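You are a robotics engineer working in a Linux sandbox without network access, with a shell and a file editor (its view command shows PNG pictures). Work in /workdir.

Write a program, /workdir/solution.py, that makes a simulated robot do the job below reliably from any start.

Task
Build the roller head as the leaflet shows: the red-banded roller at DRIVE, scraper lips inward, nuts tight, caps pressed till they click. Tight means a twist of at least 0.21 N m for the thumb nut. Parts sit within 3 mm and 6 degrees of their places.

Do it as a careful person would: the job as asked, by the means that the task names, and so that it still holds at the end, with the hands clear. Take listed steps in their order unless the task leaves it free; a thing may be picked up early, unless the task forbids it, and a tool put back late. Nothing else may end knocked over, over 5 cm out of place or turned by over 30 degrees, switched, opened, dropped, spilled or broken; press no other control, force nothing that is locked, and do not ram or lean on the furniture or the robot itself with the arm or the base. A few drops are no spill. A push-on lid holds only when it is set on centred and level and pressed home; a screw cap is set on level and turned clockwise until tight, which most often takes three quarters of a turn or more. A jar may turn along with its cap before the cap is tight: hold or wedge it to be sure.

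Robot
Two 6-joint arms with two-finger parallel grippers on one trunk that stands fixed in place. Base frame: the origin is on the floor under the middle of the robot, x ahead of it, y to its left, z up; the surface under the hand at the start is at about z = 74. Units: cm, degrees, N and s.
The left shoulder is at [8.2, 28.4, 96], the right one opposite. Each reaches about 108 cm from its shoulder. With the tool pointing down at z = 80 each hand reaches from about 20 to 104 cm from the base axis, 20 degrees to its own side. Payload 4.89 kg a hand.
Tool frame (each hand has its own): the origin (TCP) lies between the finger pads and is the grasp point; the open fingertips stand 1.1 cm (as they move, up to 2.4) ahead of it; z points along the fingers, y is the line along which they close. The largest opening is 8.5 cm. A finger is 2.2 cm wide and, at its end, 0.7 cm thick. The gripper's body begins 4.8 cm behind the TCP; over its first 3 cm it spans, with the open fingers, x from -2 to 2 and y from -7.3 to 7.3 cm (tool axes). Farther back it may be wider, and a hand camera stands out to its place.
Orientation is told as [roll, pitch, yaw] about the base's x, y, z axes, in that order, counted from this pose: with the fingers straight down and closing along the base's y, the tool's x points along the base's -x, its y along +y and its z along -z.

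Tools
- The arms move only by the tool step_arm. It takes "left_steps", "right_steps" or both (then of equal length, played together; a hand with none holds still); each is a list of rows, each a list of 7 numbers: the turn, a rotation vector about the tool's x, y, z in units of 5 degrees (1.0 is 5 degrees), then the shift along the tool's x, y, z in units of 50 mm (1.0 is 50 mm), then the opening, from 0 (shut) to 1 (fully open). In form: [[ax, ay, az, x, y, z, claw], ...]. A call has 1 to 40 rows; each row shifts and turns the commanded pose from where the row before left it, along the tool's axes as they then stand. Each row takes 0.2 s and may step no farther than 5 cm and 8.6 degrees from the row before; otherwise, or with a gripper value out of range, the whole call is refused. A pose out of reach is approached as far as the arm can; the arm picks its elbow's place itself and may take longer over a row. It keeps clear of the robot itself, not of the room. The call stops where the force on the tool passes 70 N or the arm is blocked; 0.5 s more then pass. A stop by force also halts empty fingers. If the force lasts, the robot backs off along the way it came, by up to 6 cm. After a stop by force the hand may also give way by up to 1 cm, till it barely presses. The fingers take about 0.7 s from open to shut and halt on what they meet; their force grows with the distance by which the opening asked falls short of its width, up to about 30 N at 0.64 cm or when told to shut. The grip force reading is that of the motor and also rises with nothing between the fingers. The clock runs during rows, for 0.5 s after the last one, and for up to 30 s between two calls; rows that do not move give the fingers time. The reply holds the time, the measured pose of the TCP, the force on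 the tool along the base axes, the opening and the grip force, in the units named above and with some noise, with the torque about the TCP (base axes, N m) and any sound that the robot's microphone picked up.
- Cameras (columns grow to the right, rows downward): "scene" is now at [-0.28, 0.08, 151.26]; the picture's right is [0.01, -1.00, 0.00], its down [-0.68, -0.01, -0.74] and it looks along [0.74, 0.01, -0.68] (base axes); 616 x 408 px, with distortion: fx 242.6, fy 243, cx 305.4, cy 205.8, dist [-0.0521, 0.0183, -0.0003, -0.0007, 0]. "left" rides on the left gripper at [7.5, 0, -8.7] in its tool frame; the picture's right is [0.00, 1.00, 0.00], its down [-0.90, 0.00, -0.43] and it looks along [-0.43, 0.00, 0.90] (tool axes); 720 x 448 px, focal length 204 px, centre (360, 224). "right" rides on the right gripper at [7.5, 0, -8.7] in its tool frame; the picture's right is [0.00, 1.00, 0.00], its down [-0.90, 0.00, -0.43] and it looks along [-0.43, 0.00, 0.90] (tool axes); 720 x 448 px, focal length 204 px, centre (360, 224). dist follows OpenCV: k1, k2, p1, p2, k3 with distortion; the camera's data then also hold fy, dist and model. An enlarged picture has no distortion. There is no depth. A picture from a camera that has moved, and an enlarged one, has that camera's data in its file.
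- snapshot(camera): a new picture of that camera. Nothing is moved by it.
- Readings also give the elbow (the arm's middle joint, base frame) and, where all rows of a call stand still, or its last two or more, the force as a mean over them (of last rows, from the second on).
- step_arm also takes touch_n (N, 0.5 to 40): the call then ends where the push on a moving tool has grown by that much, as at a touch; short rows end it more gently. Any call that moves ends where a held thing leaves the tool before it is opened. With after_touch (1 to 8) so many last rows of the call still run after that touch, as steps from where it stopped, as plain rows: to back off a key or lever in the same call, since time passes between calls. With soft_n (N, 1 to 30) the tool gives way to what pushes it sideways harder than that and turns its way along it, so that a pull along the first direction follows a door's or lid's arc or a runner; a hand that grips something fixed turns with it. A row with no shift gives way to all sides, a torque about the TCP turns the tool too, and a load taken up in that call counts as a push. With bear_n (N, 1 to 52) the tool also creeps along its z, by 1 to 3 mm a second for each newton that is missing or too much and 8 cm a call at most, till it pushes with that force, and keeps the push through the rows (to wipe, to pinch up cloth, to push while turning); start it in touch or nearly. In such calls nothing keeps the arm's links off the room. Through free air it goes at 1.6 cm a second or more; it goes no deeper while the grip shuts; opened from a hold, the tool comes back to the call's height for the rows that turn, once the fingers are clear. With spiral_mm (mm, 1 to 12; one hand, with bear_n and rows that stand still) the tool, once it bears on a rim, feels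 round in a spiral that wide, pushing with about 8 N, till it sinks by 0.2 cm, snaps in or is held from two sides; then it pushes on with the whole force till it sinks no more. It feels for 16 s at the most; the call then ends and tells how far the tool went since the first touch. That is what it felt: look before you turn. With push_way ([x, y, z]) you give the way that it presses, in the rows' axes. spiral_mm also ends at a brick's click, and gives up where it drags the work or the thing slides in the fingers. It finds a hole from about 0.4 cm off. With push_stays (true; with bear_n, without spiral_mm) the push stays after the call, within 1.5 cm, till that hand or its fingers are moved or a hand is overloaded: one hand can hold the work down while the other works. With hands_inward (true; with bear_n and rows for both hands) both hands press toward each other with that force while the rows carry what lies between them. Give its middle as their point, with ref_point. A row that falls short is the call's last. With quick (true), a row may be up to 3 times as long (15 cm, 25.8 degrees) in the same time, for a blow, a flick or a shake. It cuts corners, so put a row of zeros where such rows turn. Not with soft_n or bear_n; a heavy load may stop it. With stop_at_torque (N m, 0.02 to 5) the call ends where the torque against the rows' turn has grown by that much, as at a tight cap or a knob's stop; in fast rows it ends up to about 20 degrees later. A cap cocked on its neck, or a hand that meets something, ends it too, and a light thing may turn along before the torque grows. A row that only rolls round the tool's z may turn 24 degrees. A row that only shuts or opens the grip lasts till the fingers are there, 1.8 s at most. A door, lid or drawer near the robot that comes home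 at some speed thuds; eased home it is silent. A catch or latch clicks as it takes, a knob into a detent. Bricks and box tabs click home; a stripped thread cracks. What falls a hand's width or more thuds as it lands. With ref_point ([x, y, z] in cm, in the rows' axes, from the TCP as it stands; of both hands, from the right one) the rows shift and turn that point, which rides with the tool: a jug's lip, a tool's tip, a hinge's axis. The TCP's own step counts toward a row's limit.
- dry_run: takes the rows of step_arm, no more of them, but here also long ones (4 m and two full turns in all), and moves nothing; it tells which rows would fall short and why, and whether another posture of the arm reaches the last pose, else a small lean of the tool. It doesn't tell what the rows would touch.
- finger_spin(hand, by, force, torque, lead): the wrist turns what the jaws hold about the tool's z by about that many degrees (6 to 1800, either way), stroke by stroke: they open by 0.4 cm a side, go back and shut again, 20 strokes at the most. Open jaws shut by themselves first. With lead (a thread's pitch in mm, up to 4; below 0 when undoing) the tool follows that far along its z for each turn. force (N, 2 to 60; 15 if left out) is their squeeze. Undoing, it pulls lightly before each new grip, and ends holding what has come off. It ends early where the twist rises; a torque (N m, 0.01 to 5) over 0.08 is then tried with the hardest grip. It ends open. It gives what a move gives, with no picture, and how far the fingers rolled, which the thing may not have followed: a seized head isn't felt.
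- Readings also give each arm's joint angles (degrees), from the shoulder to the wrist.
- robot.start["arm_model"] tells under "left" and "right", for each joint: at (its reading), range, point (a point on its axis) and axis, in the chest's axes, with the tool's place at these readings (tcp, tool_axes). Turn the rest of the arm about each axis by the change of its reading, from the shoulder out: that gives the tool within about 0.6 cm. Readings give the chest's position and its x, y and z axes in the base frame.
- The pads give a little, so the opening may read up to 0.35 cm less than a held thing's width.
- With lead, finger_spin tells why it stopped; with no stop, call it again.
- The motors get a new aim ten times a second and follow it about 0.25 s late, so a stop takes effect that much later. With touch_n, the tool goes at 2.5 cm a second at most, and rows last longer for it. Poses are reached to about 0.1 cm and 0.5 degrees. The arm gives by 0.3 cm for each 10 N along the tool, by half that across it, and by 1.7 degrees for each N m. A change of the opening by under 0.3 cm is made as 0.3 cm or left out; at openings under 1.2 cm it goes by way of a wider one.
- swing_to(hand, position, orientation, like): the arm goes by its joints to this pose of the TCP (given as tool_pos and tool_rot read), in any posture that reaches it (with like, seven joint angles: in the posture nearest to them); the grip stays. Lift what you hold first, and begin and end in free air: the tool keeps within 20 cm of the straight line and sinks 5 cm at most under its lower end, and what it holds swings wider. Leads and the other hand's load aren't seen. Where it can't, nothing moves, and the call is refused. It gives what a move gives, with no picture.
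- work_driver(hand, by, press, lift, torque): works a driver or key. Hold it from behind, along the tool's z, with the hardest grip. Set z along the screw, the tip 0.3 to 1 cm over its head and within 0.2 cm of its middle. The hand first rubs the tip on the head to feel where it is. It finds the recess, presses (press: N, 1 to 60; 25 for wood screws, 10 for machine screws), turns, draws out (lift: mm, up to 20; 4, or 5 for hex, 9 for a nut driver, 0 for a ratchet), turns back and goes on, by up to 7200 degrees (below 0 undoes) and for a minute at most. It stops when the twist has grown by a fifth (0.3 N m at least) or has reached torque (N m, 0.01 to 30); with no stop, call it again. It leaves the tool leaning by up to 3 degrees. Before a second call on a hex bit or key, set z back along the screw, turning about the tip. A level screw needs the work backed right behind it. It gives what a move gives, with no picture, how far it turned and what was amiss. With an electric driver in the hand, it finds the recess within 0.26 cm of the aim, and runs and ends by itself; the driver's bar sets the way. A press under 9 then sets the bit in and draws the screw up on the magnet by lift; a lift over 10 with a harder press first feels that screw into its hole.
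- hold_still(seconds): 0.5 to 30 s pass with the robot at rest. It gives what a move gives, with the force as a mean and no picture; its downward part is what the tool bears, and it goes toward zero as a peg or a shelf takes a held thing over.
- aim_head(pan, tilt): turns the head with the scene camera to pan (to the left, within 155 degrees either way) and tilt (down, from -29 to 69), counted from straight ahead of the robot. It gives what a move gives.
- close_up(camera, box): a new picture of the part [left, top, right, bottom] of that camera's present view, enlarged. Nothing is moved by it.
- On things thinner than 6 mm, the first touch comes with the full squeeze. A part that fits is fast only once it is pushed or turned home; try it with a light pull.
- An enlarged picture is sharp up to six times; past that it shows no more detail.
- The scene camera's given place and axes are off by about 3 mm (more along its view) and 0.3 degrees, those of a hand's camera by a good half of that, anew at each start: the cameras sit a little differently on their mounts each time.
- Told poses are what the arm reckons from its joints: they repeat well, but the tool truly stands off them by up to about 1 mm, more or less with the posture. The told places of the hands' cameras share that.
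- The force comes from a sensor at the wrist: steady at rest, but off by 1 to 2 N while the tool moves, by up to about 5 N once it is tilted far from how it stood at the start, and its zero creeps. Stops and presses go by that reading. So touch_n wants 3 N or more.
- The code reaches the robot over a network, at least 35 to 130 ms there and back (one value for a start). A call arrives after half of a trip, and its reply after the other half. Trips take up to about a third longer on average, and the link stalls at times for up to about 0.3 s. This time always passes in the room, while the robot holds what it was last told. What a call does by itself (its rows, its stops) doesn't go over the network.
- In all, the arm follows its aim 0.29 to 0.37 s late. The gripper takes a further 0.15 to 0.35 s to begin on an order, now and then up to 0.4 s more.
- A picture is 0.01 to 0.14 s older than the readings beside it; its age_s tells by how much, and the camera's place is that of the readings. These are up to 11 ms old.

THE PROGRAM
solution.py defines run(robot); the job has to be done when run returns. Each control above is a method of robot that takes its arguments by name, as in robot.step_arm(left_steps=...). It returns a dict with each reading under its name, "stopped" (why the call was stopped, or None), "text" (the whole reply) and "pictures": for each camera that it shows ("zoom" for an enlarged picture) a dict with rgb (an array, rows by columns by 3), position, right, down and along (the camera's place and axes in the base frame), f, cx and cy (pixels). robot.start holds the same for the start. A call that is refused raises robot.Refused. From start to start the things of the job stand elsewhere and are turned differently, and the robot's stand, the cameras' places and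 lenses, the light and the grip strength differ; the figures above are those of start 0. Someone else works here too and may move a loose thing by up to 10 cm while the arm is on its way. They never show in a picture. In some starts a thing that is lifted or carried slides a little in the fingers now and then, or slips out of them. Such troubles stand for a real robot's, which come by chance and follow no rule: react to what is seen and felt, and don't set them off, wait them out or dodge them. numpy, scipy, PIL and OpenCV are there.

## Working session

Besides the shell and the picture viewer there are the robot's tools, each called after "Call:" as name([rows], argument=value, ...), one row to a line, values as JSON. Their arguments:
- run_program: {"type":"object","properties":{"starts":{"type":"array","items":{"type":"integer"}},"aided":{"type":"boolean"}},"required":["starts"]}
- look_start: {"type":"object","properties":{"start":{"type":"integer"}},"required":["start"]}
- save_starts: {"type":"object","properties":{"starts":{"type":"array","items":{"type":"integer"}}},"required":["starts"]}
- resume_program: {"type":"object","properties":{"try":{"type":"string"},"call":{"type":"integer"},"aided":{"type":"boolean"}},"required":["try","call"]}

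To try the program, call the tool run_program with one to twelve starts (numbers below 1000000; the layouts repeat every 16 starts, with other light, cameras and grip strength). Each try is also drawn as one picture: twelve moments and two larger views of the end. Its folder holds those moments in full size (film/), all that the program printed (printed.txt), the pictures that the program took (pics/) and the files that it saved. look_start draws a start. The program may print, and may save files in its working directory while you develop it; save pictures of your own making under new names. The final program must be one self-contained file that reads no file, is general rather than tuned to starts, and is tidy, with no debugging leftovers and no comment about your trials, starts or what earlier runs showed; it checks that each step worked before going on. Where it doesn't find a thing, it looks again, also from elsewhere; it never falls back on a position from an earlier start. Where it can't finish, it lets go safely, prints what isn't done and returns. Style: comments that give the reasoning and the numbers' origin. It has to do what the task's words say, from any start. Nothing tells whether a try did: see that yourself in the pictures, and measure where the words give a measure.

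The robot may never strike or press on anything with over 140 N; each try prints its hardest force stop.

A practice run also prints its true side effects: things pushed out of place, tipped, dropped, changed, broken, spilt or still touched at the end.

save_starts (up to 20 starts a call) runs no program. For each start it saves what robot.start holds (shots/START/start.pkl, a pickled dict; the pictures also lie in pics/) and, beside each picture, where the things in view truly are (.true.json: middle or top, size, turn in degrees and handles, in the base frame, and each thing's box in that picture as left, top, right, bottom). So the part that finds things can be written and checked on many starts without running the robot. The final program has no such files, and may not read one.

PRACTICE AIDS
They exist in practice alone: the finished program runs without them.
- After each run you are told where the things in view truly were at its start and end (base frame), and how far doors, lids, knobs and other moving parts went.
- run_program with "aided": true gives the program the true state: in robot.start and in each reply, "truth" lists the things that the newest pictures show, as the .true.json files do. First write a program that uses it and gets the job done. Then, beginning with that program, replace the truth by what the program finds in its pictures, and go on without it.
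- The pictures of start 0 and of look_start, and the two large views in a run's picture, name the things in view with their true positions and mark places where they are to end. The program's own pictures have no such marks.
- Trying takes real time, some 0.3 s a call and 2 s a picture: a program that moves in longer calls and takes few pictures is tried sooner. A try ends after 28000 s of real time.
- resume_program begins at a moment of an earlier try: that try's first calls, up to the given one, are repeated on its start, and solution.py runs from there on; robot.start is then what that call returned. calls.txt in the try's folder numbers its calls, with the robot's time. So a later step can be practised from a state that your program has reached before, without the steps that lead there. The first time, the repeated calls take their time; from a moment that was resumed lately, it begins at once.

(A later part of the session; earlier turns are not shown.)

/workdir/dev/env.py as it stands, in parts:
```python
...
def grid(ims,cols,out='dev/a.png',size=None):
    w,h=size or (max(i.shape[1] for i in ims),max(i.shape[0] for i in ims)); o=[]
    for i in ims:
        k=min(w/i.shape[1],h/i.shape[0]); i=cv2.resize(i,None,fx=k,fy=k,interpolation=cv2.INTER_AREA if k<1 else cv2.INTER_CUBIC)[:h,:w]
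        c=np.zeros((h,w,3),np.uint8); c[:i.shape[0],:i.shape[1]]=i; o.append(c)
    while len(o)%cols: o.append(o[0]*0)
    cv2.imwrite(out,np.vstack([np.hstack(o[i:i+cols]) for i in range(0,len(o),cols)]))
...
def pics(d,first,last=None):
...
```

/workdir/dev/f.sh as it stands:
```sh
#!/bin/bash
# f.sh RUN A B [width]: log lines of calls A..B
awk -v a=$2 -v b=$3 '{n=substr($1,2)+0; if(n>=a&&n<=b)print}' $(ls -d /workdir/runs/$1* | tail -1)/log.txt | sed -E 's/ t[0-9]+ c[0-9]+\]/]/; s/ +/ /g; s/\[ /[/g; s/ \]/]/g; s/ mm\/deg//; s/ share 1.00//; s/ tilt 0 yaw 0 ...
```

```bash
cd /workdir; grep -n -e MOVE -e TROUBLE runs/018_start34/log.txt | head -8 | cut -c1-120; dev/f.sh 018_start34 86 135 | grep -e roller -e 'put down' -e TROUBLE | head -40
```

```text
149:[33 t65 c12] MOVE bush left bush at the DRIVE end 1.1 lean 0
170:[61 t112 c14] MOVE bush left bush at the IDLE end 1.0 lean 0
197:[91 t156 c23] MOVE drive roller left None 2.9 lean 21
218:[113 t199 c26] MOVE drive roller left drive roller at the DRIVE end 6.0 lean 40
241:[115 t204 c28] TROUBLE the drive roller is no longer where it was
358:[136 t231 c38] MOVE drive roller left drive roller at the DRIVE end 6.0 lean 40
381:[138 t236 c40] TROUBLE the drive roller is no longer where it was
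504:[159 t263 c49] MOVE drive roller left drive roller at the DRIVE end 5.9 lean 40
[90] red drive roller 0.97 0.76
[90] red drive roller 0.97 0.76
[90] red drive roller 0.97 0.77
[90] red drive roller 0.97 0.77
[90] review drive roller [96.78 17.87 76.43] tilt 90 yaw -173 score 0.77 colour 0.79 worth 34.7 moved [0.12 0.29 -0.07]
[91] MOVE drive roller left None 2.9 lean 21
[93] red drive roller 0.99 0.81
[93] review drive roller [96.8 17.82 76.4] tilt 90 yaw -172 score 0.81 share 0.95 colour 0.92 worth 43.0 moved [0.02 -0.06 -0.03]
[94] measure drive roller score 0.81 [0.08 -0.07 -0.09 -0.11 0.07 -0.06]
[101] measure drive roller score 0.79 share 0.94 [-0.8 0.08 -0.21 -0.04 -0.01 0.09]
[103] measure drive roller score 0.84 share 0.94 [0.02 -0.09 0.03 0.35 -0.07 -0.06]
[107] put down 0.0 [0.02 -0.13 -0.52 -0.26 0.1 -0.03] [-0.31 0.36 -2.9]
[112] red drive roller 0.99 0.76
[112] red drive roller 0.99 0.77
[112] red drive roller 0.99 0.76
[112] red drive roller 1.0 0.77
[112] review drive roller [84.53 9.85 76.47] tilt 90 yaw -90 score 0.77 colour 0.78 worth 33.7 moved [0.03 -0.15 -0.03]
[113] MOVE drive roller left drive roller at the DRIVE end 6.0 lean 40
[115] red drive roller 0.02 0.74
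[115] red drive roller 0.02 0.74
[115] red drive roller 0.03 0.73
[115] red drive roller 0.03 0.68
[115] review drive roller [84.52 9.85 76.41] tilt 90 yaw -90 score 0.74 colour 0.00 worth 38.8 moved [-0.01 -0.01 -0.06]
[115] red drive roller 0.03 0.73
[115] red drive roller 0.03 0.69
[115] red drive roller 0.0 0.18
[115] drive roller [84.52 9.85 76.41] tilt 90 yaw 90 score 0.73 colour 0.00 worth 38.4
[115] red drive roller 0.0 0.29
[115] red drive roller 0.0 0.17
[115] drive roller [78.2 1.61 75.66] tilt 95 yaw -26 score 0.29 share 0.51 colour 0.00 worth -3.2
[115] red drive roller 0.0 0.24
[115] red drive roller 0.0 0.21
[115] red drive roller 0.0 0.29
[115] drive roller [123.66 58.19 76.48] tilt 90 yaw -91 score 0.29 share 0.56 colour 0.00 worth -4.0
[115] red drive roller 0.0 0.23
[115] red drive roller 0.0 0.05
[115] red drive roller 0.0 0.13
[115] drive roller [128.48 52.48 76.68] tilt 91 yaw -112 score 0.23 share 0.63 colour 0.00 worth -9.2
[115] TROUBLE the drive roller is no longer where it was
[125] red idle roller 0.0 0.74
```

```bash
cd /workdir; cat > dev/t.py <<'E'
exec(open('dev/env.py').read())
a=pics('018_start34',[112,115]); b=pics('018_start32',[202,204,206,208,209,210,254,255,287,815,816])
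grid(a+b,4,size=(400,250))
E
python dev/t.py; dev/f.sh 018_start32 196 310 | grep -v -e ' red ' -e settle -e 'review [bgsnr]' -e CHECK | cut -c1-150
```

```text
[196] MOVE plate right plate 1.8 lean 20
[198] review plate [93.69 -24.46 76.3] tilt 0 yaw 90 score 0.87 share 0.83 colour 0.97 worth 32.7 moved [-0.02 -0.01 0.01]
[199] measure plate score 0.86 [0.02 -0.3 0.09 0.02 -0.08 -0.01]
[205] at [0.56 -0.74 0.54 -0.2 -0. -0.3]
[206] gripped 5.4 5.4 [0.37 0.49 0.2] 26.5
[208] measure plate score 0.80 share 0.92 [0.58 0.28 -0.36 0.04 0.63 -0.08]
[210] TROUBLE the plate slipped out of the fingers
[220] frame frame [83.5 3.63 75.48] tilt 0 yaw -93 score 0.80 share 0.53 colour 0.65 worth 42.0 [-0.05 -0.03 0.02]
[220] review plate [93.48 -10.46 74.51] tilt 0 yaw 98 score 0.61 share 0.67 colour 0.76 worth 16.7 moved [3.07 -1.64 -0.15]
[223] review plate [93.16 -11.62 74.3] tilt 14 yaw 89 score 0.53 colour 0.70 worth 8.7 moved [-0.31 -1.16 -0.2]
[224] TROUBLE no way to take the plate
[234] frame frame [83.5 3.63 75.48] tilt 0 yaw -93 score 0.80 share 0.53 colour 0.64 worth 41.9 [-0.04 -0.03 0.02]
[234] review plate [93.62 -9.76 74.31] tilt 10 yaw 86 score 0.61 share 0.69 colour 0.84 worth 16.3 moved [0.45 1.85 0.01]
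[237] review plate [92.86 -9.7 74.92] tilt 9 yaw 88 score 0.44 colour 0.57 worth 8.0 moved [-0.76 0.06 0.6]
[238] MOVE plate right plate 3.0 lean 11
[240] review plate [92.78 -11.23 75.24] tilt 8 yaw 89 score 0.50 share 0.84 colour 0.68 worth 8.4 moved [-0.07 -1.53 0.32]
[241] measure plate score 0.48 [-0.05 -0.06 0.02 0. 0.08 0.03]
[241] replan 1.5984263503777614 1.3603629970476245
[242] MOVE plate right plate 4.0 lean 12
[244] review plate [92.77 -11.25 75.2] tilt 8 yaw 89 score 0.45 colour 0.74 worth 7.7 moved [-0. -0.01 -0.04]
[245] measure plate score 0.44 [0.01 0.03 0.16 0.22 0.01 -0.01]
[250] at [0.07 -0.01 0.3 0.14 0.07 0.02]
[251] gripped 5.4 5.4 [0.01 0.82 0.06] 26.4
[253] measure plate score 0.32 share 0.76 [-1.35 -1.49 3.42 2.93 2.94 0.8]
[254] regrasp 0.3332233342814411 [0.01 -0.92 0.21 -10.92 1.7 3.68]
[254] TROUBLE the plate has shifted in the fingers
[257] measure plate score 0.27 share 0.84 [-1.19 -0.32 2.77 2.52 0.52 0.92]
[258] regrasp 0.34375305717552485 [0.02 -1. 0.25 -10.86 2.02 3.61]
[261] put down 0.0 [-0.1 -0.6 0.1 -0. -0. -0.] [-0.06 1.11 -0.21]
[272] frame frame [83.5 3.63 75.48] tilt 0 yaw -93 score 0.79 share 0.53 colour 0.64 worth 41.7 [-0.04 -0.03 0.02]
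[272] review plate [93.64 -11.65 74.49] tilt 0 yaw 98 score 0.68 share 0.74 colour 0.85 worth 23.6 moved [0.86 -0.4 -0.73]
[275] review plate [92.81 -11.28 75.52] tilt 9 yaw 89 score 0.47 colour 0.70 worth 4.1 moved [-0.82 0.37 1.03]
[276] MOVE plate right plate 3.4 lean 13
[278] review plate [92.76 -11.31 75.16] tilt 9 yaw 89 score 0.45 colour 0.76 worth 7.3 moved [-0.05 -0.03 -0.37]
[279] measure plate score 0.44 [-0.05 -0.16 0.27 0.32 0.07 0.03]
[283] at [-0.89 0.07 0.19 0.05 -0.1 0.19]
[284] gripped 5.4 5.4 [-0.28 0.77 0.36] 26.9
[286] measure plate score 0.28 share 0.83 [-2.33 -0.58 3.55 2.94 2.91 1.27]
[287] regrasp 0.33555812769090065 [-0.16 -0.36 -0.05 -10.88 2.54 3.73]
[287] TROUBLE the plate has shifted in the fingers
[290] measure plate score 0.29 share 0.84 [-2.13 -0.68 3.31 2.65 2.88 1.05]
[291] regrasp 0.33045706645403017 [-0.16 -0.37 -0.05 -10.85 2.52 3.76]
[295] put down 0.0 [1. 0.2 -0. -0. -0. -0.] [0.11 0.79 -0.35]
[306] frame frame [83.5 3.63 75.48] tilt 0 yaw -93 score 0.80 share 0.53 colour 0.64 worth 42.1 [-0.04 -0.03 0.02]
[306] review plate [93.63 -11.58 74.5] tilt 0 yaw 98 score 0.69 share 0.73 colour 0.81 worth 23.9 moved [0.87 -0.25 -0.68]
[309] review plate [92.69 -16.42 75.98] tilt 8 yaw 89 score 0.88 share 0.74 colour 1.00 worth 26.8 moved [-0.94 -4.84 1.48]
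[310] MOVE plate right plate 1.7 lean 12
```

View /workdir/dev/a.png

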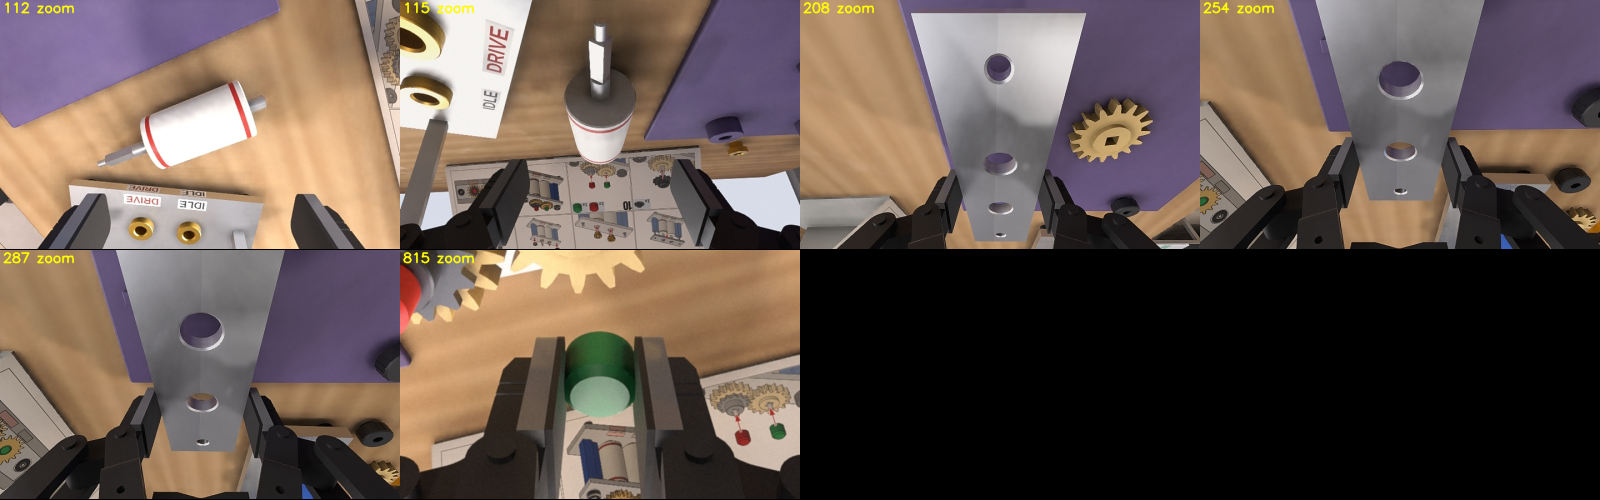

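```bash
cd /workdir; dev/f.sh 018_start32 801 863 | grep -v -e ' red ' -e settle -e 'review [bsnr]' -e CHECK | cut -c1-150;  cat > dev/t.py <<'E'
exec(open('dev/env.py').read())
b=pics('018_start32',801,862)
b=[i for i in b if i.shape[1]==720]
grid(b[:12],4,size=(400,250))
E
python dev/t.py
```

```text
[801] MOVE green cap left green cap at the IDLE end 1.9 lean 10
[804] review green cap [68.78 -24.28 74.61] score 0.77 colour 0.96 worth 6.3 moved [0.03 -0.01 -0.06]
[805] measure green cap score 0.78 [0.39 -0.2 -0.48 -0.32 -0.66 0.]
[809] at [0.09 0.84 0.08 0.16 -0.1 0.01]
[810] gripped 1.81 1.8 [0.04 -0.45 -0.03] 27.0
[812] measure green cap score 0.71 share 0.69 [0.81 0.52 0.12 -0.17 -0.33 0.]
[814] measure green cap score 0.31 share 0.68 [-1.46 -0.11 0.24 -2.04 14.95 -0.06]
[815] regrasp 0.37005127794304044 [0.61 -0.09 0.47 -13.93 -80.2 3.55]
[815] TROUBLE the green cap has shifted in the fingers
[818] measure green cap score 0.72 share 0.69 [0.02 -0.03 -0.02 -0.02 0.07 -0.]
[823] put down 0.0 [-0.1 -0.11 0.17 0.23 0.07 0.04] [0.09 -0.57 1.86]
[834] frame frame [82.39 3.78 75.38] tilt 1 yaw -94 score 0.36 share 0.67 colour 0.57 worth 0.1 [-1.21 0.14 0.01]
[834] review green cap [68.55 -24.17 74.66] score 0.87 colour 0.95 worth 7.8 moved [-0.26 0.13 0.1]
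[837] review green cap [68.7 -24.22 74.65] score 0.84 colour 0.95 worth 7.2 moved [0.15 -0.06 -0.01]
[838] MOVE green cap left green cap at the IDLE end 1.9 lean 10
[841] review green cap [68.74 -24.26 74.64] score 0.77 colour 0.96 worth 6.2 moved [0.04 -0.04 -0.01]
[842] measure green cap score 0.76 [0.33 -0.17 -0.46 -0.41 -0.48 -0.]
[847] at [-0.16 0.09 0.04 0.17 -0.18 0.09]
[848] gripped 1.81 1.8 [-0.01 0.54 -0.33] 26.5
[850] measure green cap score 0.70 share 0.69 [0.37 -0.14 0.22 -0.42 -0.23 -0.]
[852] measure green cap score 0.27 share 0.66 [-1.73 0.35 0.57 3.19 14.73 0.07]
[853] regrasp 0.7009572175478807 [0.02 -0. -0.02 0.04 -0.06 -0.24]
[855] measure frame score 0.57 share 0.29 [0.21 -0.22 0.43 -0.04 -0.44 0.02]
[855] measure idle roller score 0.56 share 0.12 [0.19 -0. -0.02 0.25 0.74 -0.77]
[857] measure green cap score 0.33 share 0.66 [-1.87 0.29 0.75 1.19 14.84 0.06]
[858] regrasp 0.4343107418288466 [-0.77 -0.02 1.3 -21.07 -36.9 -3.6]
[862] TROUBLE the robot refused a call (row 1 steps farther than a row can; nothing moved)
[863] TROUBLE the green cap sits badly in the fingers
```

View /workdir/dev/a.png

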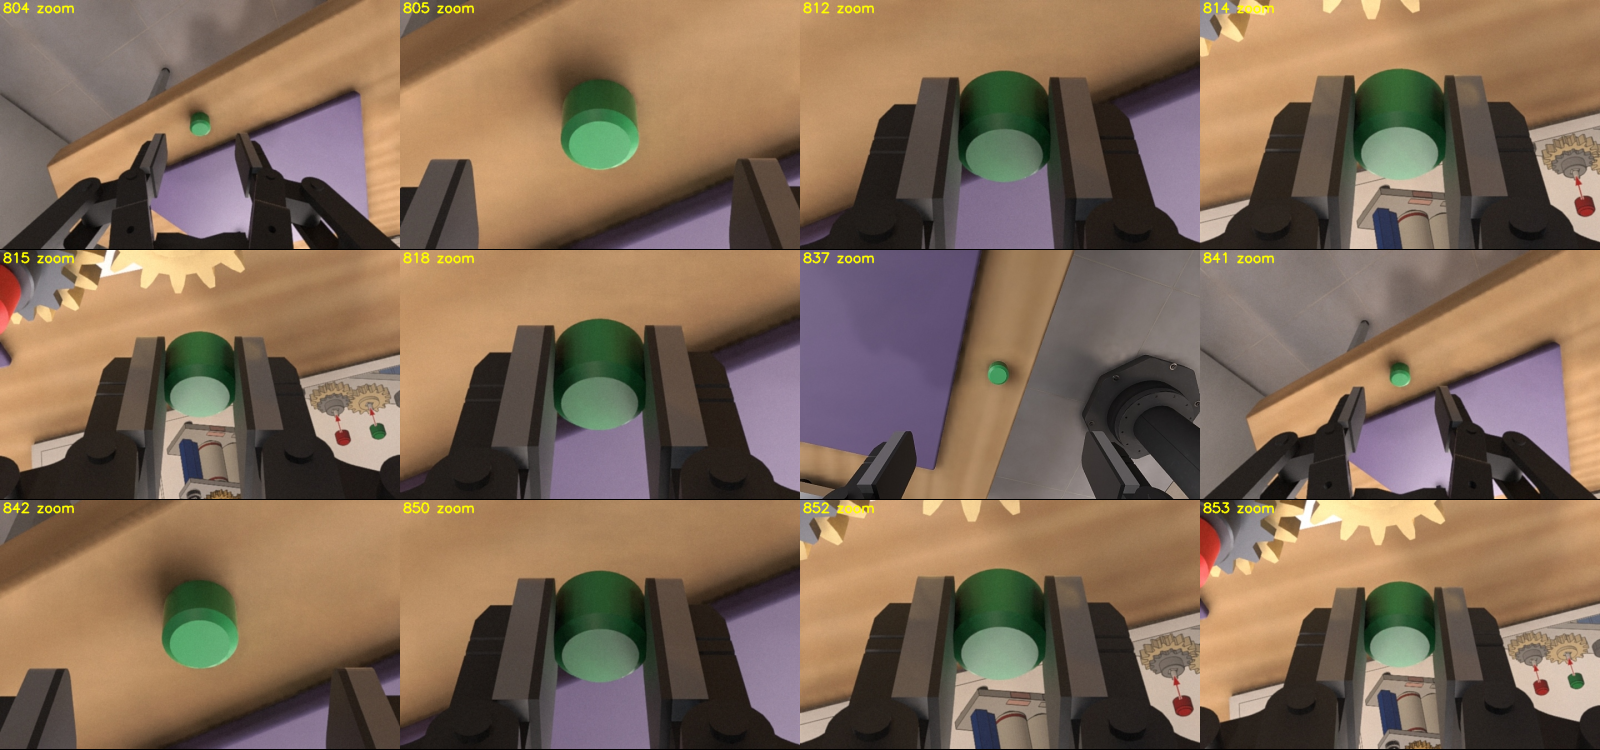

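```bash
cd /workdir; cat src/e_view.py
```

```text
# ---------------------------------------------------------------------------
# Pictures, and fitting a shape's edges to them
# ---------------------------------------------------------------------------

def sample(image, pixels):
    """Bilinear values at an array of pixel positions."""
    flat = np.asarray(pixels, np.float32).reshape(-1, 2)
    pad = -len(flat) % 256  # remap wants a map with short sides
    grid = np.concatenate([flat, np.zeros((pad, 2), np.float32)]).reshape(-1, 256, 2)
    values = cv2.remap(image, grid, None, cv2.INTER_LINEAR, borderMode=cv2.BORDER_REPLICATE)
    return values.reshape(len(flat) + pad, -1)[:len(flat)].reshape(*np.shape(pixels)[:-1], -1)


class View:
    """An undistorted picture with its camera, and the (shape, pose) pairs that block its sight."""

    def __init__(self, rgb, pose, focal, centre, blockers=()):
        self.rgb, self.focal, self.centre = rgb, focal, np.array(centre, float)
        self.pose, self.blockers = pose, list(blockers)
        self.size = np.array(rgb.shape[1::-1])
        self._slopes = {}

    @property
    def eye(self):
        return self.pose[:3, 3]

    def project(self, points):
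        local = (np.asarray(points, float) - self.eye) @ self.pose[:3, :3]
        return local[..., :2] / np.maximum(local[..., 2:], 0.5) * self.focal + self.centre

    def scale(self, point):
        """Pixels per cm at a point."""
        return self.focal / max((point - self.eye) @ self.pose[:3, 2], 0.5)

    def rays(self, pixels):
        flat = (np.asarray(pixels, float) - self.centre) / self.focal
        return np.concatenate([flat, np.ones_like(flat[..., :1])], -1) @ self.pose[:3, :3].T

    def at_height(self, pixels, z):
        rays = self.rays(pixels)
        return self.eye + rays * (z - self.eye[2]) / np.minimum(rays[..., 2:], -0.02)

    def around(self, point, radius, scale=np.inf):
        """The piece that shows radius cm round a point, at no more than scale pixels per cm."""
        centre, half = self.project(point), 1.3 * radius * self.scale(point) + 8
        low = np.clip(centre - half, 0, self.size - 16).astype(int)
        high = np.clip(centre + half, low + 16, self.size).astype(int)
        rgb, shrink = self.rgb[low[1]:high[1], low[0]:high[0]], min(1, scale / self.scale(point))
        if shrink < 1:
            rgb = cv2.resize(rgb, None, fx=shrink, fy=shrink, interpolation=cv2.INTER_AREA)
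        return View(rgb, self.pose, self.focal * shrink, (self.centre - low + 0.5) * shrink - 0.5,
                    self.blockers)

    def shows(self, points, margin=4):
        pixels = self.project(points)
        free = ((pixels > margin) & (pixels < self.size - margin)).all(-1)
        for shape, pose in self.blockers:
            back = inverse(pose)
            free[free] = ~shape.hides(apply(back, points[free]), apply(back, self.eye))
        return free

    def slopes(self, level):
        """Colour gradients of the picture halved so many times, in units of the weakest edge
        that counts: well over the grain, and about 2 % of the local brightness per pixel."""
        if level not in self._slopes:
            image = self.rgb.astype(np.float32)
            for _ in range(level):
                image = cv2.pyrDown(image)
            image = cv2.GaussianBlur(image, (0, 0), 0.7)
            pair = [cv2.Scharr(image, cv2.CV_32F, *order, scale=1 / 32)
                    for order in ((1, 0), (0, 1))]
            grain = np.quantile(np.linalg.norm(pair[0][::3, ::3], axis=-1), 0.4)
            weakest = 1.0 + 2.5 * grain + 0.015 * cv2.blur(image.mean(-1), (9, 9))
            self._slopes[level] = [slope / weakest[..., None] for slope in pair]
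        return self._slopes[level]

    def edges_across(self, pixels, normals, level, reach):
        """Offsets (pixels) and weights (0 to 1) of the edges that cross each normal."""
        steps = np.arange(-reach - 1, reach + 2)
        spots = pixels[:, None] / 2 ** level + steps[:, None] * normals[:, None]
        gx, gy = (sample(slope, spots) for slope in self.slopes(level))
        nx, ny = normals[:, 0, None, None], normals[:, 1, None, None]
        across = np.linalg.norm(gx * nx + gy * ny, axis=-1)
        along = np.linalg.norm(gy * nx - gx * ny, axis=-1)[:, 1:-1]
        before, peak, after = across[:, :-2], across[:, 1:-1], across[:, 2:]
        fine = 0.5 * (before - after) / np.minimum(before + after - 2 * peak, -1e-6)
        power = np.maximum(peak ** 2 - 4 * along ** 2, 0)  # within 27 degrees of the model's edge
        weights = np.where((peak > before) & (peak >= after), power / (power + 1), 0)
        return (steps[1:-1] + np.clip(fine, -0.5, 0.5)) * 2 ** level, weights

    def outline(self, shape, pose, limit):
        """At most limit edge points of a shape that show here, with their pixels and normals."""
        points, tangents = shape.seen_from(apply(inverse(pose), self.eye))
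        points, tangents = apply(pose, points), tangents @ pose[:3, :3].T
        whole = len(points)
        if whole > limit:
            keep = np.linspace(0, whole - 1, limit).astype(int)
            points, tangents = points[keep], tangents[keep]
        pixels = self.project(points)
        ahead = self.project(points + 0.01 * tangents) - pixels
        keep = self.shows(points)
        share = keep.mean() if whole else 0.0
        keep &= np.linalg.norm(ahead, axis=1) > 0.002 * self.scale(pose[:3, 3])  # not end-on
        return points[keep], pixels[keep], unit(ahead[keep]) @ [[0, 1], [-1, 0]], share

    def agreement(self, shape, pose):
        """The length of a shape's edges that the picture bears out, less a due for all of them."""
        _, pixels, normals, _ = self.outline(shape, pose, 3000)
        if not len(pixels):
            return 0.0
        offsets, weights = self.edges_across(pixels, normals, 0, 3)
        return ((weights * np.exp(-0.5 * offsets ** 2)).max(1) - 0.35).sum() * shape.spacing

    def rates(self, points, normals, pivot):
        """Pixels along each normal per cm of shift and per degree of turn about the pivot."""
        axes = self.pose[:3, :3]
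        local = (points - self.eye) @ axes
        moved = np.c_[normals, -(normals * local[:, :2]).sum(1) / local[:, 2]] @ axes.T
        moved *= self.focal / local[:, 2:]
        return np.c_[moved, np.radians(np.cross(points - pivot, moved))]


def stiffness(shifts, turns, axes=np.eye(3)):
    """The information matrix of a belief with these spreads (cm, degrees) along given axes."""
    basis = np.kron(np.eye(2), axes)
    spreads = np.r_[np.broadcast_to(shifts, 3), np.broadcast_to(turns, 3)]
    return basis @ np.diag(1 / spreads ** 2) @ basis.T


def nudged(pose, change):
    return placed(turn(change[3:]) @ pose, pose[:3, 3] + change[:3])


def difference(pose, reference):
    return np.r_[pose[:3, 3] - reference[:3, 3], turn_vector(pose @ inverse(reference))]


class Fit:
    """A shape's pose, drawn from a guess onto the edges in some views.

    Every edge sample is shared softly among the picture edges near it, and the pull narrows
    from about slack (cm) to one pixel.  score is the share of samples that end on an edge,
    share the part of the outline that could be seen, and information what the pictures tell.
    """

    def __init__(self, shape, guess, views, slack, belief, limit=500):
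        self.pose, self.score, self.share = guess, 0.0, 0.0
        self.information = np.zeros((6, 6))
        scales = [view.scale(guess[:3, 3]) for view in views]
        while True:
            spreads = [max(1.0, slack * scale) for scale in scales]
            if not self._settle(shape, views, spreads, guess, belief, limit):
                self.score = 0.0
                return
            if max(spreads) <= 1.0:
                return
            slack *= 0.55

    def _settle(self, shape, views, spreads, guess, belief, limit):
        blocks, shares = [], []
        for view, spread in zip(views, spreads):
            points, pixels, normals, share = view.outline(shape, self.pose, limit)
            shares.append(share)
            if len(points) > 12:
                level = int(np.clip(np.log2(spread / 1.5), 0, 3))
                blocks.append((view.rates(points, normals, self.pose[:3, 3]),
                               *view.edges_across(pixels, normals, level,
                                                  int(3 * spread / 2 ** level) + 1), spread))
        self.share = max(shares)
        if not blocks:
            return False
        change, offset = np.zeros(6), difference(self.pose, guess)
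        for _ in range(5):
            self.information, pull, hits = np.zeros((6, 6)), np.zeros(6), []
            for rates, offsets, weights, spread in blocks:
                near = weights * np.exp(-0.5 * ((offsets - (rates @ change)[:, None]) / spread) ** 2)
                total = near.sum(1)
                target = (near * offsets).sum(1) / np.maximum(total, 1e-9)
                # Neighbouring samples err together: a view counts as 60 of them at most.
                trust = total / (total + 0.15) * min(1, 60 / len(total)) / (0.7 * spread) ** 2
                self.information += (rates.T * trust) @ rates
                pull += (rates.T * trust) @ target
                hits.append(near.max(1))
            change = np.linalg.solve(self.information + belief, pull - belief @ offset)
        self.pose, self.score = nudged(self.pose, change), np.concatenate(hits).mean()
        return True
```

```bash
cd /workdir; grep -h "measure frame" runs/018_start3[236]/log.txt runs/018_start46/log.txt | awk '{print $7, $9}' | paste -sd' ' | fold -w 200; dev/f.sh 018_start46 270 284 | grep -v -e ' red ' -e settle -e 'review [bsnrg]' -e CHECK | cut -c1-150; dev/f.sh 018_start46 649 690 | grep -v -e ' red ' -e settle -e 'review [bsnrg]' -e CHECK | cut -c1-150;  cat > dev/t.py <<'E'
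exec(open('dev/env.py').read())
b=pics('018_start46',280,282)+pics('018_start46',662,663)
b=[i for i in b if i.shape[1]==720]
grid(b[:4],4,size=(400,250))
E
python dev/t.py; sed -n 95,175p src/c_shape.py
```

```text
0.77 1.00 0.74 1.00 0.81 1.00 0.73 1.00 0.82 1.00 0.88 1.00 0.80 1.00 0.82 1.00 0.64 0.78 0.65 0.64 0.79 0.90 0.73 0.69 0.73 0.56 0.71 0.44 0.89 0.10 0.80 0.26 0.79 0.26 0.57 0.39 0.71 0.25 0.85 0.16 
0.97 0.22 0.97 0.19 0.76 0.25 0.57 0.29 0.84 1.00 0.88 1.00 0.82 1.00 0.88 1.00 0.82 1.00 0.85 1.00 0.81 0.90 0.80 1.00 0.76 0.58 0.76 0.60 0.85 0.72 0.81 0.79 0.79 0.58 0.82 0.52 0.71 0.12 0.95 0.21 
0.92 0.22 0.75 0.28 0.60 0.26 0.96 0.16 0.98 0.22 0.98 0.17 0.97 0.17 0.62 0.33 0.80 0.99 0.84 1.00 0.78 0.99 0.85 1.00 0.83 1.00 0.86 1.00 0.81 0.98 0.82 1.00 0.76 0.57 0.79 0.58 0.75 0.72 0.75 0.49 
0.82 0.61 0.83 0.36 0.69 0.13 0.92 0.22 0.72 0.16 0.75 0.28 0.69 0.24 0.98 0.18 0.92 0.16 0.90 0.15 0.96 0.15 0.99 0.19 0.83 0.99 0.83 1.00 0.81 0.98 0.85 1.00 0.83 1.00 0.86 1.00 0.81 0.99 0.84 1.00 
0.73 0.57 0.79 0.54 0.78 0.65 0.75 0.53 0.83 0.61 0.83 0.47 0.70 0.10 0.88 0.27 0.00 0.02 0.79 0.23 0.81 0.41 0.68 0.32 0.72 0.26 0.82 0.24 0.85 0.38 0.76 0.41 0.84 0.25 0.86 0.18 0.76 0.30 0.76 0.27 
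0.93 0.16 0.38 0.45 0.41 0.31 0.00 0.00 0.00 0.00 0.00 0.01
[272] measure bush score 0.68 [-0.07 -0.06 -0.5 -0.01 0.01 -0.26]
[275] at [-0.82 -0.42 -0.14 -0.22 0.23 0.18]
[276] gripped 2.52 2.6 [-0.02 -1.4 -1.55] 20.9
[278] measure bush score 0.80 share 0.78 [-0.16 0.11 -0. 0.08 -0.08 0.07]
[280] measure bush score 0.72 share 0.77 [0.23 0. -0.02 0.01 -0.13 0.]
[282] measure frame score 0.00 share 0.02 [0. 0. 0. -0. 0. -0.]
[282] TROUBLE the frame has moved
[649] tight [0, 0] -0.03185755617737129
[649] TROUBLE the nut at the IDLE end is not tight
[659] frame frame [82.04 -0.53 75.33] tilt 0 yaw -179 score 0.41 share 0.50 colour 0.89 worth 4.8 [0.53 0.02 0.02]
[659] gear [83.69 -35.03 75.37] tilt 0 yaw -0 score 0.77 colour 0.79 worth 19.4
[659] gear [83.69 -35.03 75.37] tilt 0 yaw -0 score 0.77 colour 0.79 worth 19.4
[661] measure frame score 0.93 share 0.16 [1.12 2.61 -21.81 -0.29 -0.26 0.54]
[663] measure frame score 0.38 share 0.45 [6.08 -3.13 -10.36 -0.01 0.52 1.46]
[663] TROUBLE the frame is not where the head saw it
[673] frame frame [83.39 0.32 73.59] tilt 1 yaw -178 score 0.26 share 0.50 colour 0.41 worth -7.0 [1.65 0.65 0.]
[675] measure frame score 0.41 share 0.31 [-5.3 14.42 0.62 0.04 -1.69 3.5]
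[675] TROUBLE no free way for the arm
[685] frame frame [82.28 -0.09 79.43] tilt 2 yaw 179 score 0.14 share 0.51 colour 0.61 worth -18.6 [1.25 -0.77 -0.]
[687] measure frame score 0.00 share 0.00 [0. 0. 0. 0. -0. 0.]
[687] TROUBLE the frame is not where the head saw it
        for end, z, chamfer, facing in zip(ends, (low, high), bevel, (-1, 1)):
            self.ring(radius, end, 0 if chamfer is None else facing, x, y, outer=True)
            if chamfer:
                self.ring(radius - chamfer, z, facing, x, y)
                self.solids.append(Drum(radius - chamfer, min(z, end), max(z, end), x, y))

    def prism(self, corners, low, high, solid=True):
        self.loop(corners, low, -1, outer=True)
        self.loop(corners, high, 1, outer=True)
        sides = np.cross(unit(np.c_[np.roll(corners, -1, 0) - corners, 0 * corners[:, 0]]), Z)
        for corner, after, before in zip(corners, sides, np.roll(sides, 1, 0)):
            self.line([*corner, low], [*corner, high], after, before)
        if solid:
            self.solids.append(Prism(corners, low, high))

    def distance(self, points):
        """Signed distance from points to the nearest solid."""
        best = np.full(points.shape[:-1], np.inf)
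        for solid in self.solids + self.bulk:
            side = solid.side_distance(points[..., :2])
            end = np.maximum(solid.low - points[..., 2], points[..., 2] - solid.high)
            best = np.minimum(best, np.where((side > 0) & (end > 0), np.hypot(side, end),
                                             np.maximum(side, end)))
        return best

    def hides(self, points, eye, skin=0.025):
        """Which of the lines from points to eye pass through a solid."""
        ray = eye - points
        rise = np.where(abs(ray[:, 2]) < 1e-9, 1e-9, ray[:, 2])
        hidden = np.zeros(len(points), bool)
        for solid in self.solids:
            enter, leave = solid.side_span(points[:, :2], ray[:, :2], skin)
            low = (solid.low + skin - points[:, 2]) / rise
            high = (solid.high - skin - points[:, 2]) / rise
            hidden |= (np.maximum(np.maximum(enter, np.minimum(low, high)), 0)
                       < np.minimum(np.minimum(leave, np.maximum(low, high)), 1))
        return hidden

    def seen_from(self, eye):
        """Points and tangents of the edges that show from eye."""
        points, tangents, first, second = np.moveaxis(self.edges, 1, 0)
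        ray = unit(eye - points)
        facing = np.maximum((ray * first).sum(1), (ray * second).sum(1)) > 0.05
        points, tangents = [points[facing]], [tangents[facing]]
        for limb in self.limbs:
            away = eye[:2] - limb.at
            if np.linalg.norm(away) > 1.5 * limb.radius:
                heights = np.arange(limb.low + self.spacing / 2, limb.high, self.spacing)
                spread = np.arccos(limb.radius / np.linalg.norm(away))
                for angle in np.arctan2(away[1], away[0]) + np.array([-spread, spread]):
                    foot = [*(limb.at + limb.radius * np.array([np.cos(angle), np.sin(angle)])), 0]
                    points.append(foot + heights[:, None] * Z)
                    tangents.append(np.tile(Z, (len(heights), 1)))
        points, tangents = np.concatenate(points), np.concatenate(tangents)
        keep = ~self.hides(points, eye)
        points, tangents = [points[keep]], [tangents[keep]]
        for radius, z, facing, mouth in self.bores:
            if facing * unit(eye - mouth * Z)[2] > 0.72:  # the whole 45 degree chamfer shows
                out = circle(int(2 * np.pi * radius / self.spacing))
                points.append(radius * out + z * Z)
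                tangents.append(np.cross(Z, out))
        return np.concatenate(points), np.concatenate(tangents)

    def corners(self):
        """Points that span the solids."""
        return np.concatenate([np.c_[s.outline(), np.full(len(s.outline()), z)]
                               for s in self.solids + self.bulk for z in (s.low, s.high)])

    def skin(self, spacing=1.0):
        """Points all over the sides of the solids."""
        points = []
        for solid in self.solids + self.bulk:
            outline = solid.outline()
            rim = np.concatenate([np.linspace(a, b, int(np.linalg.norm(b - a) / spacing) + 1, False)
                                  for a, b in zip(outline, np.roll(outline, -1, 0))])
            for z in np.linspace(solid.low, solid.high, int((solid.high - solid.low) / spacing) + 2):
                points.append(np.c_[rim, np.full(len(rim), z)])
        points = np.concatenate(points)
        return points[np.unique(np.round(points / 0.4), axis=0, return_index=True)[1]]
```

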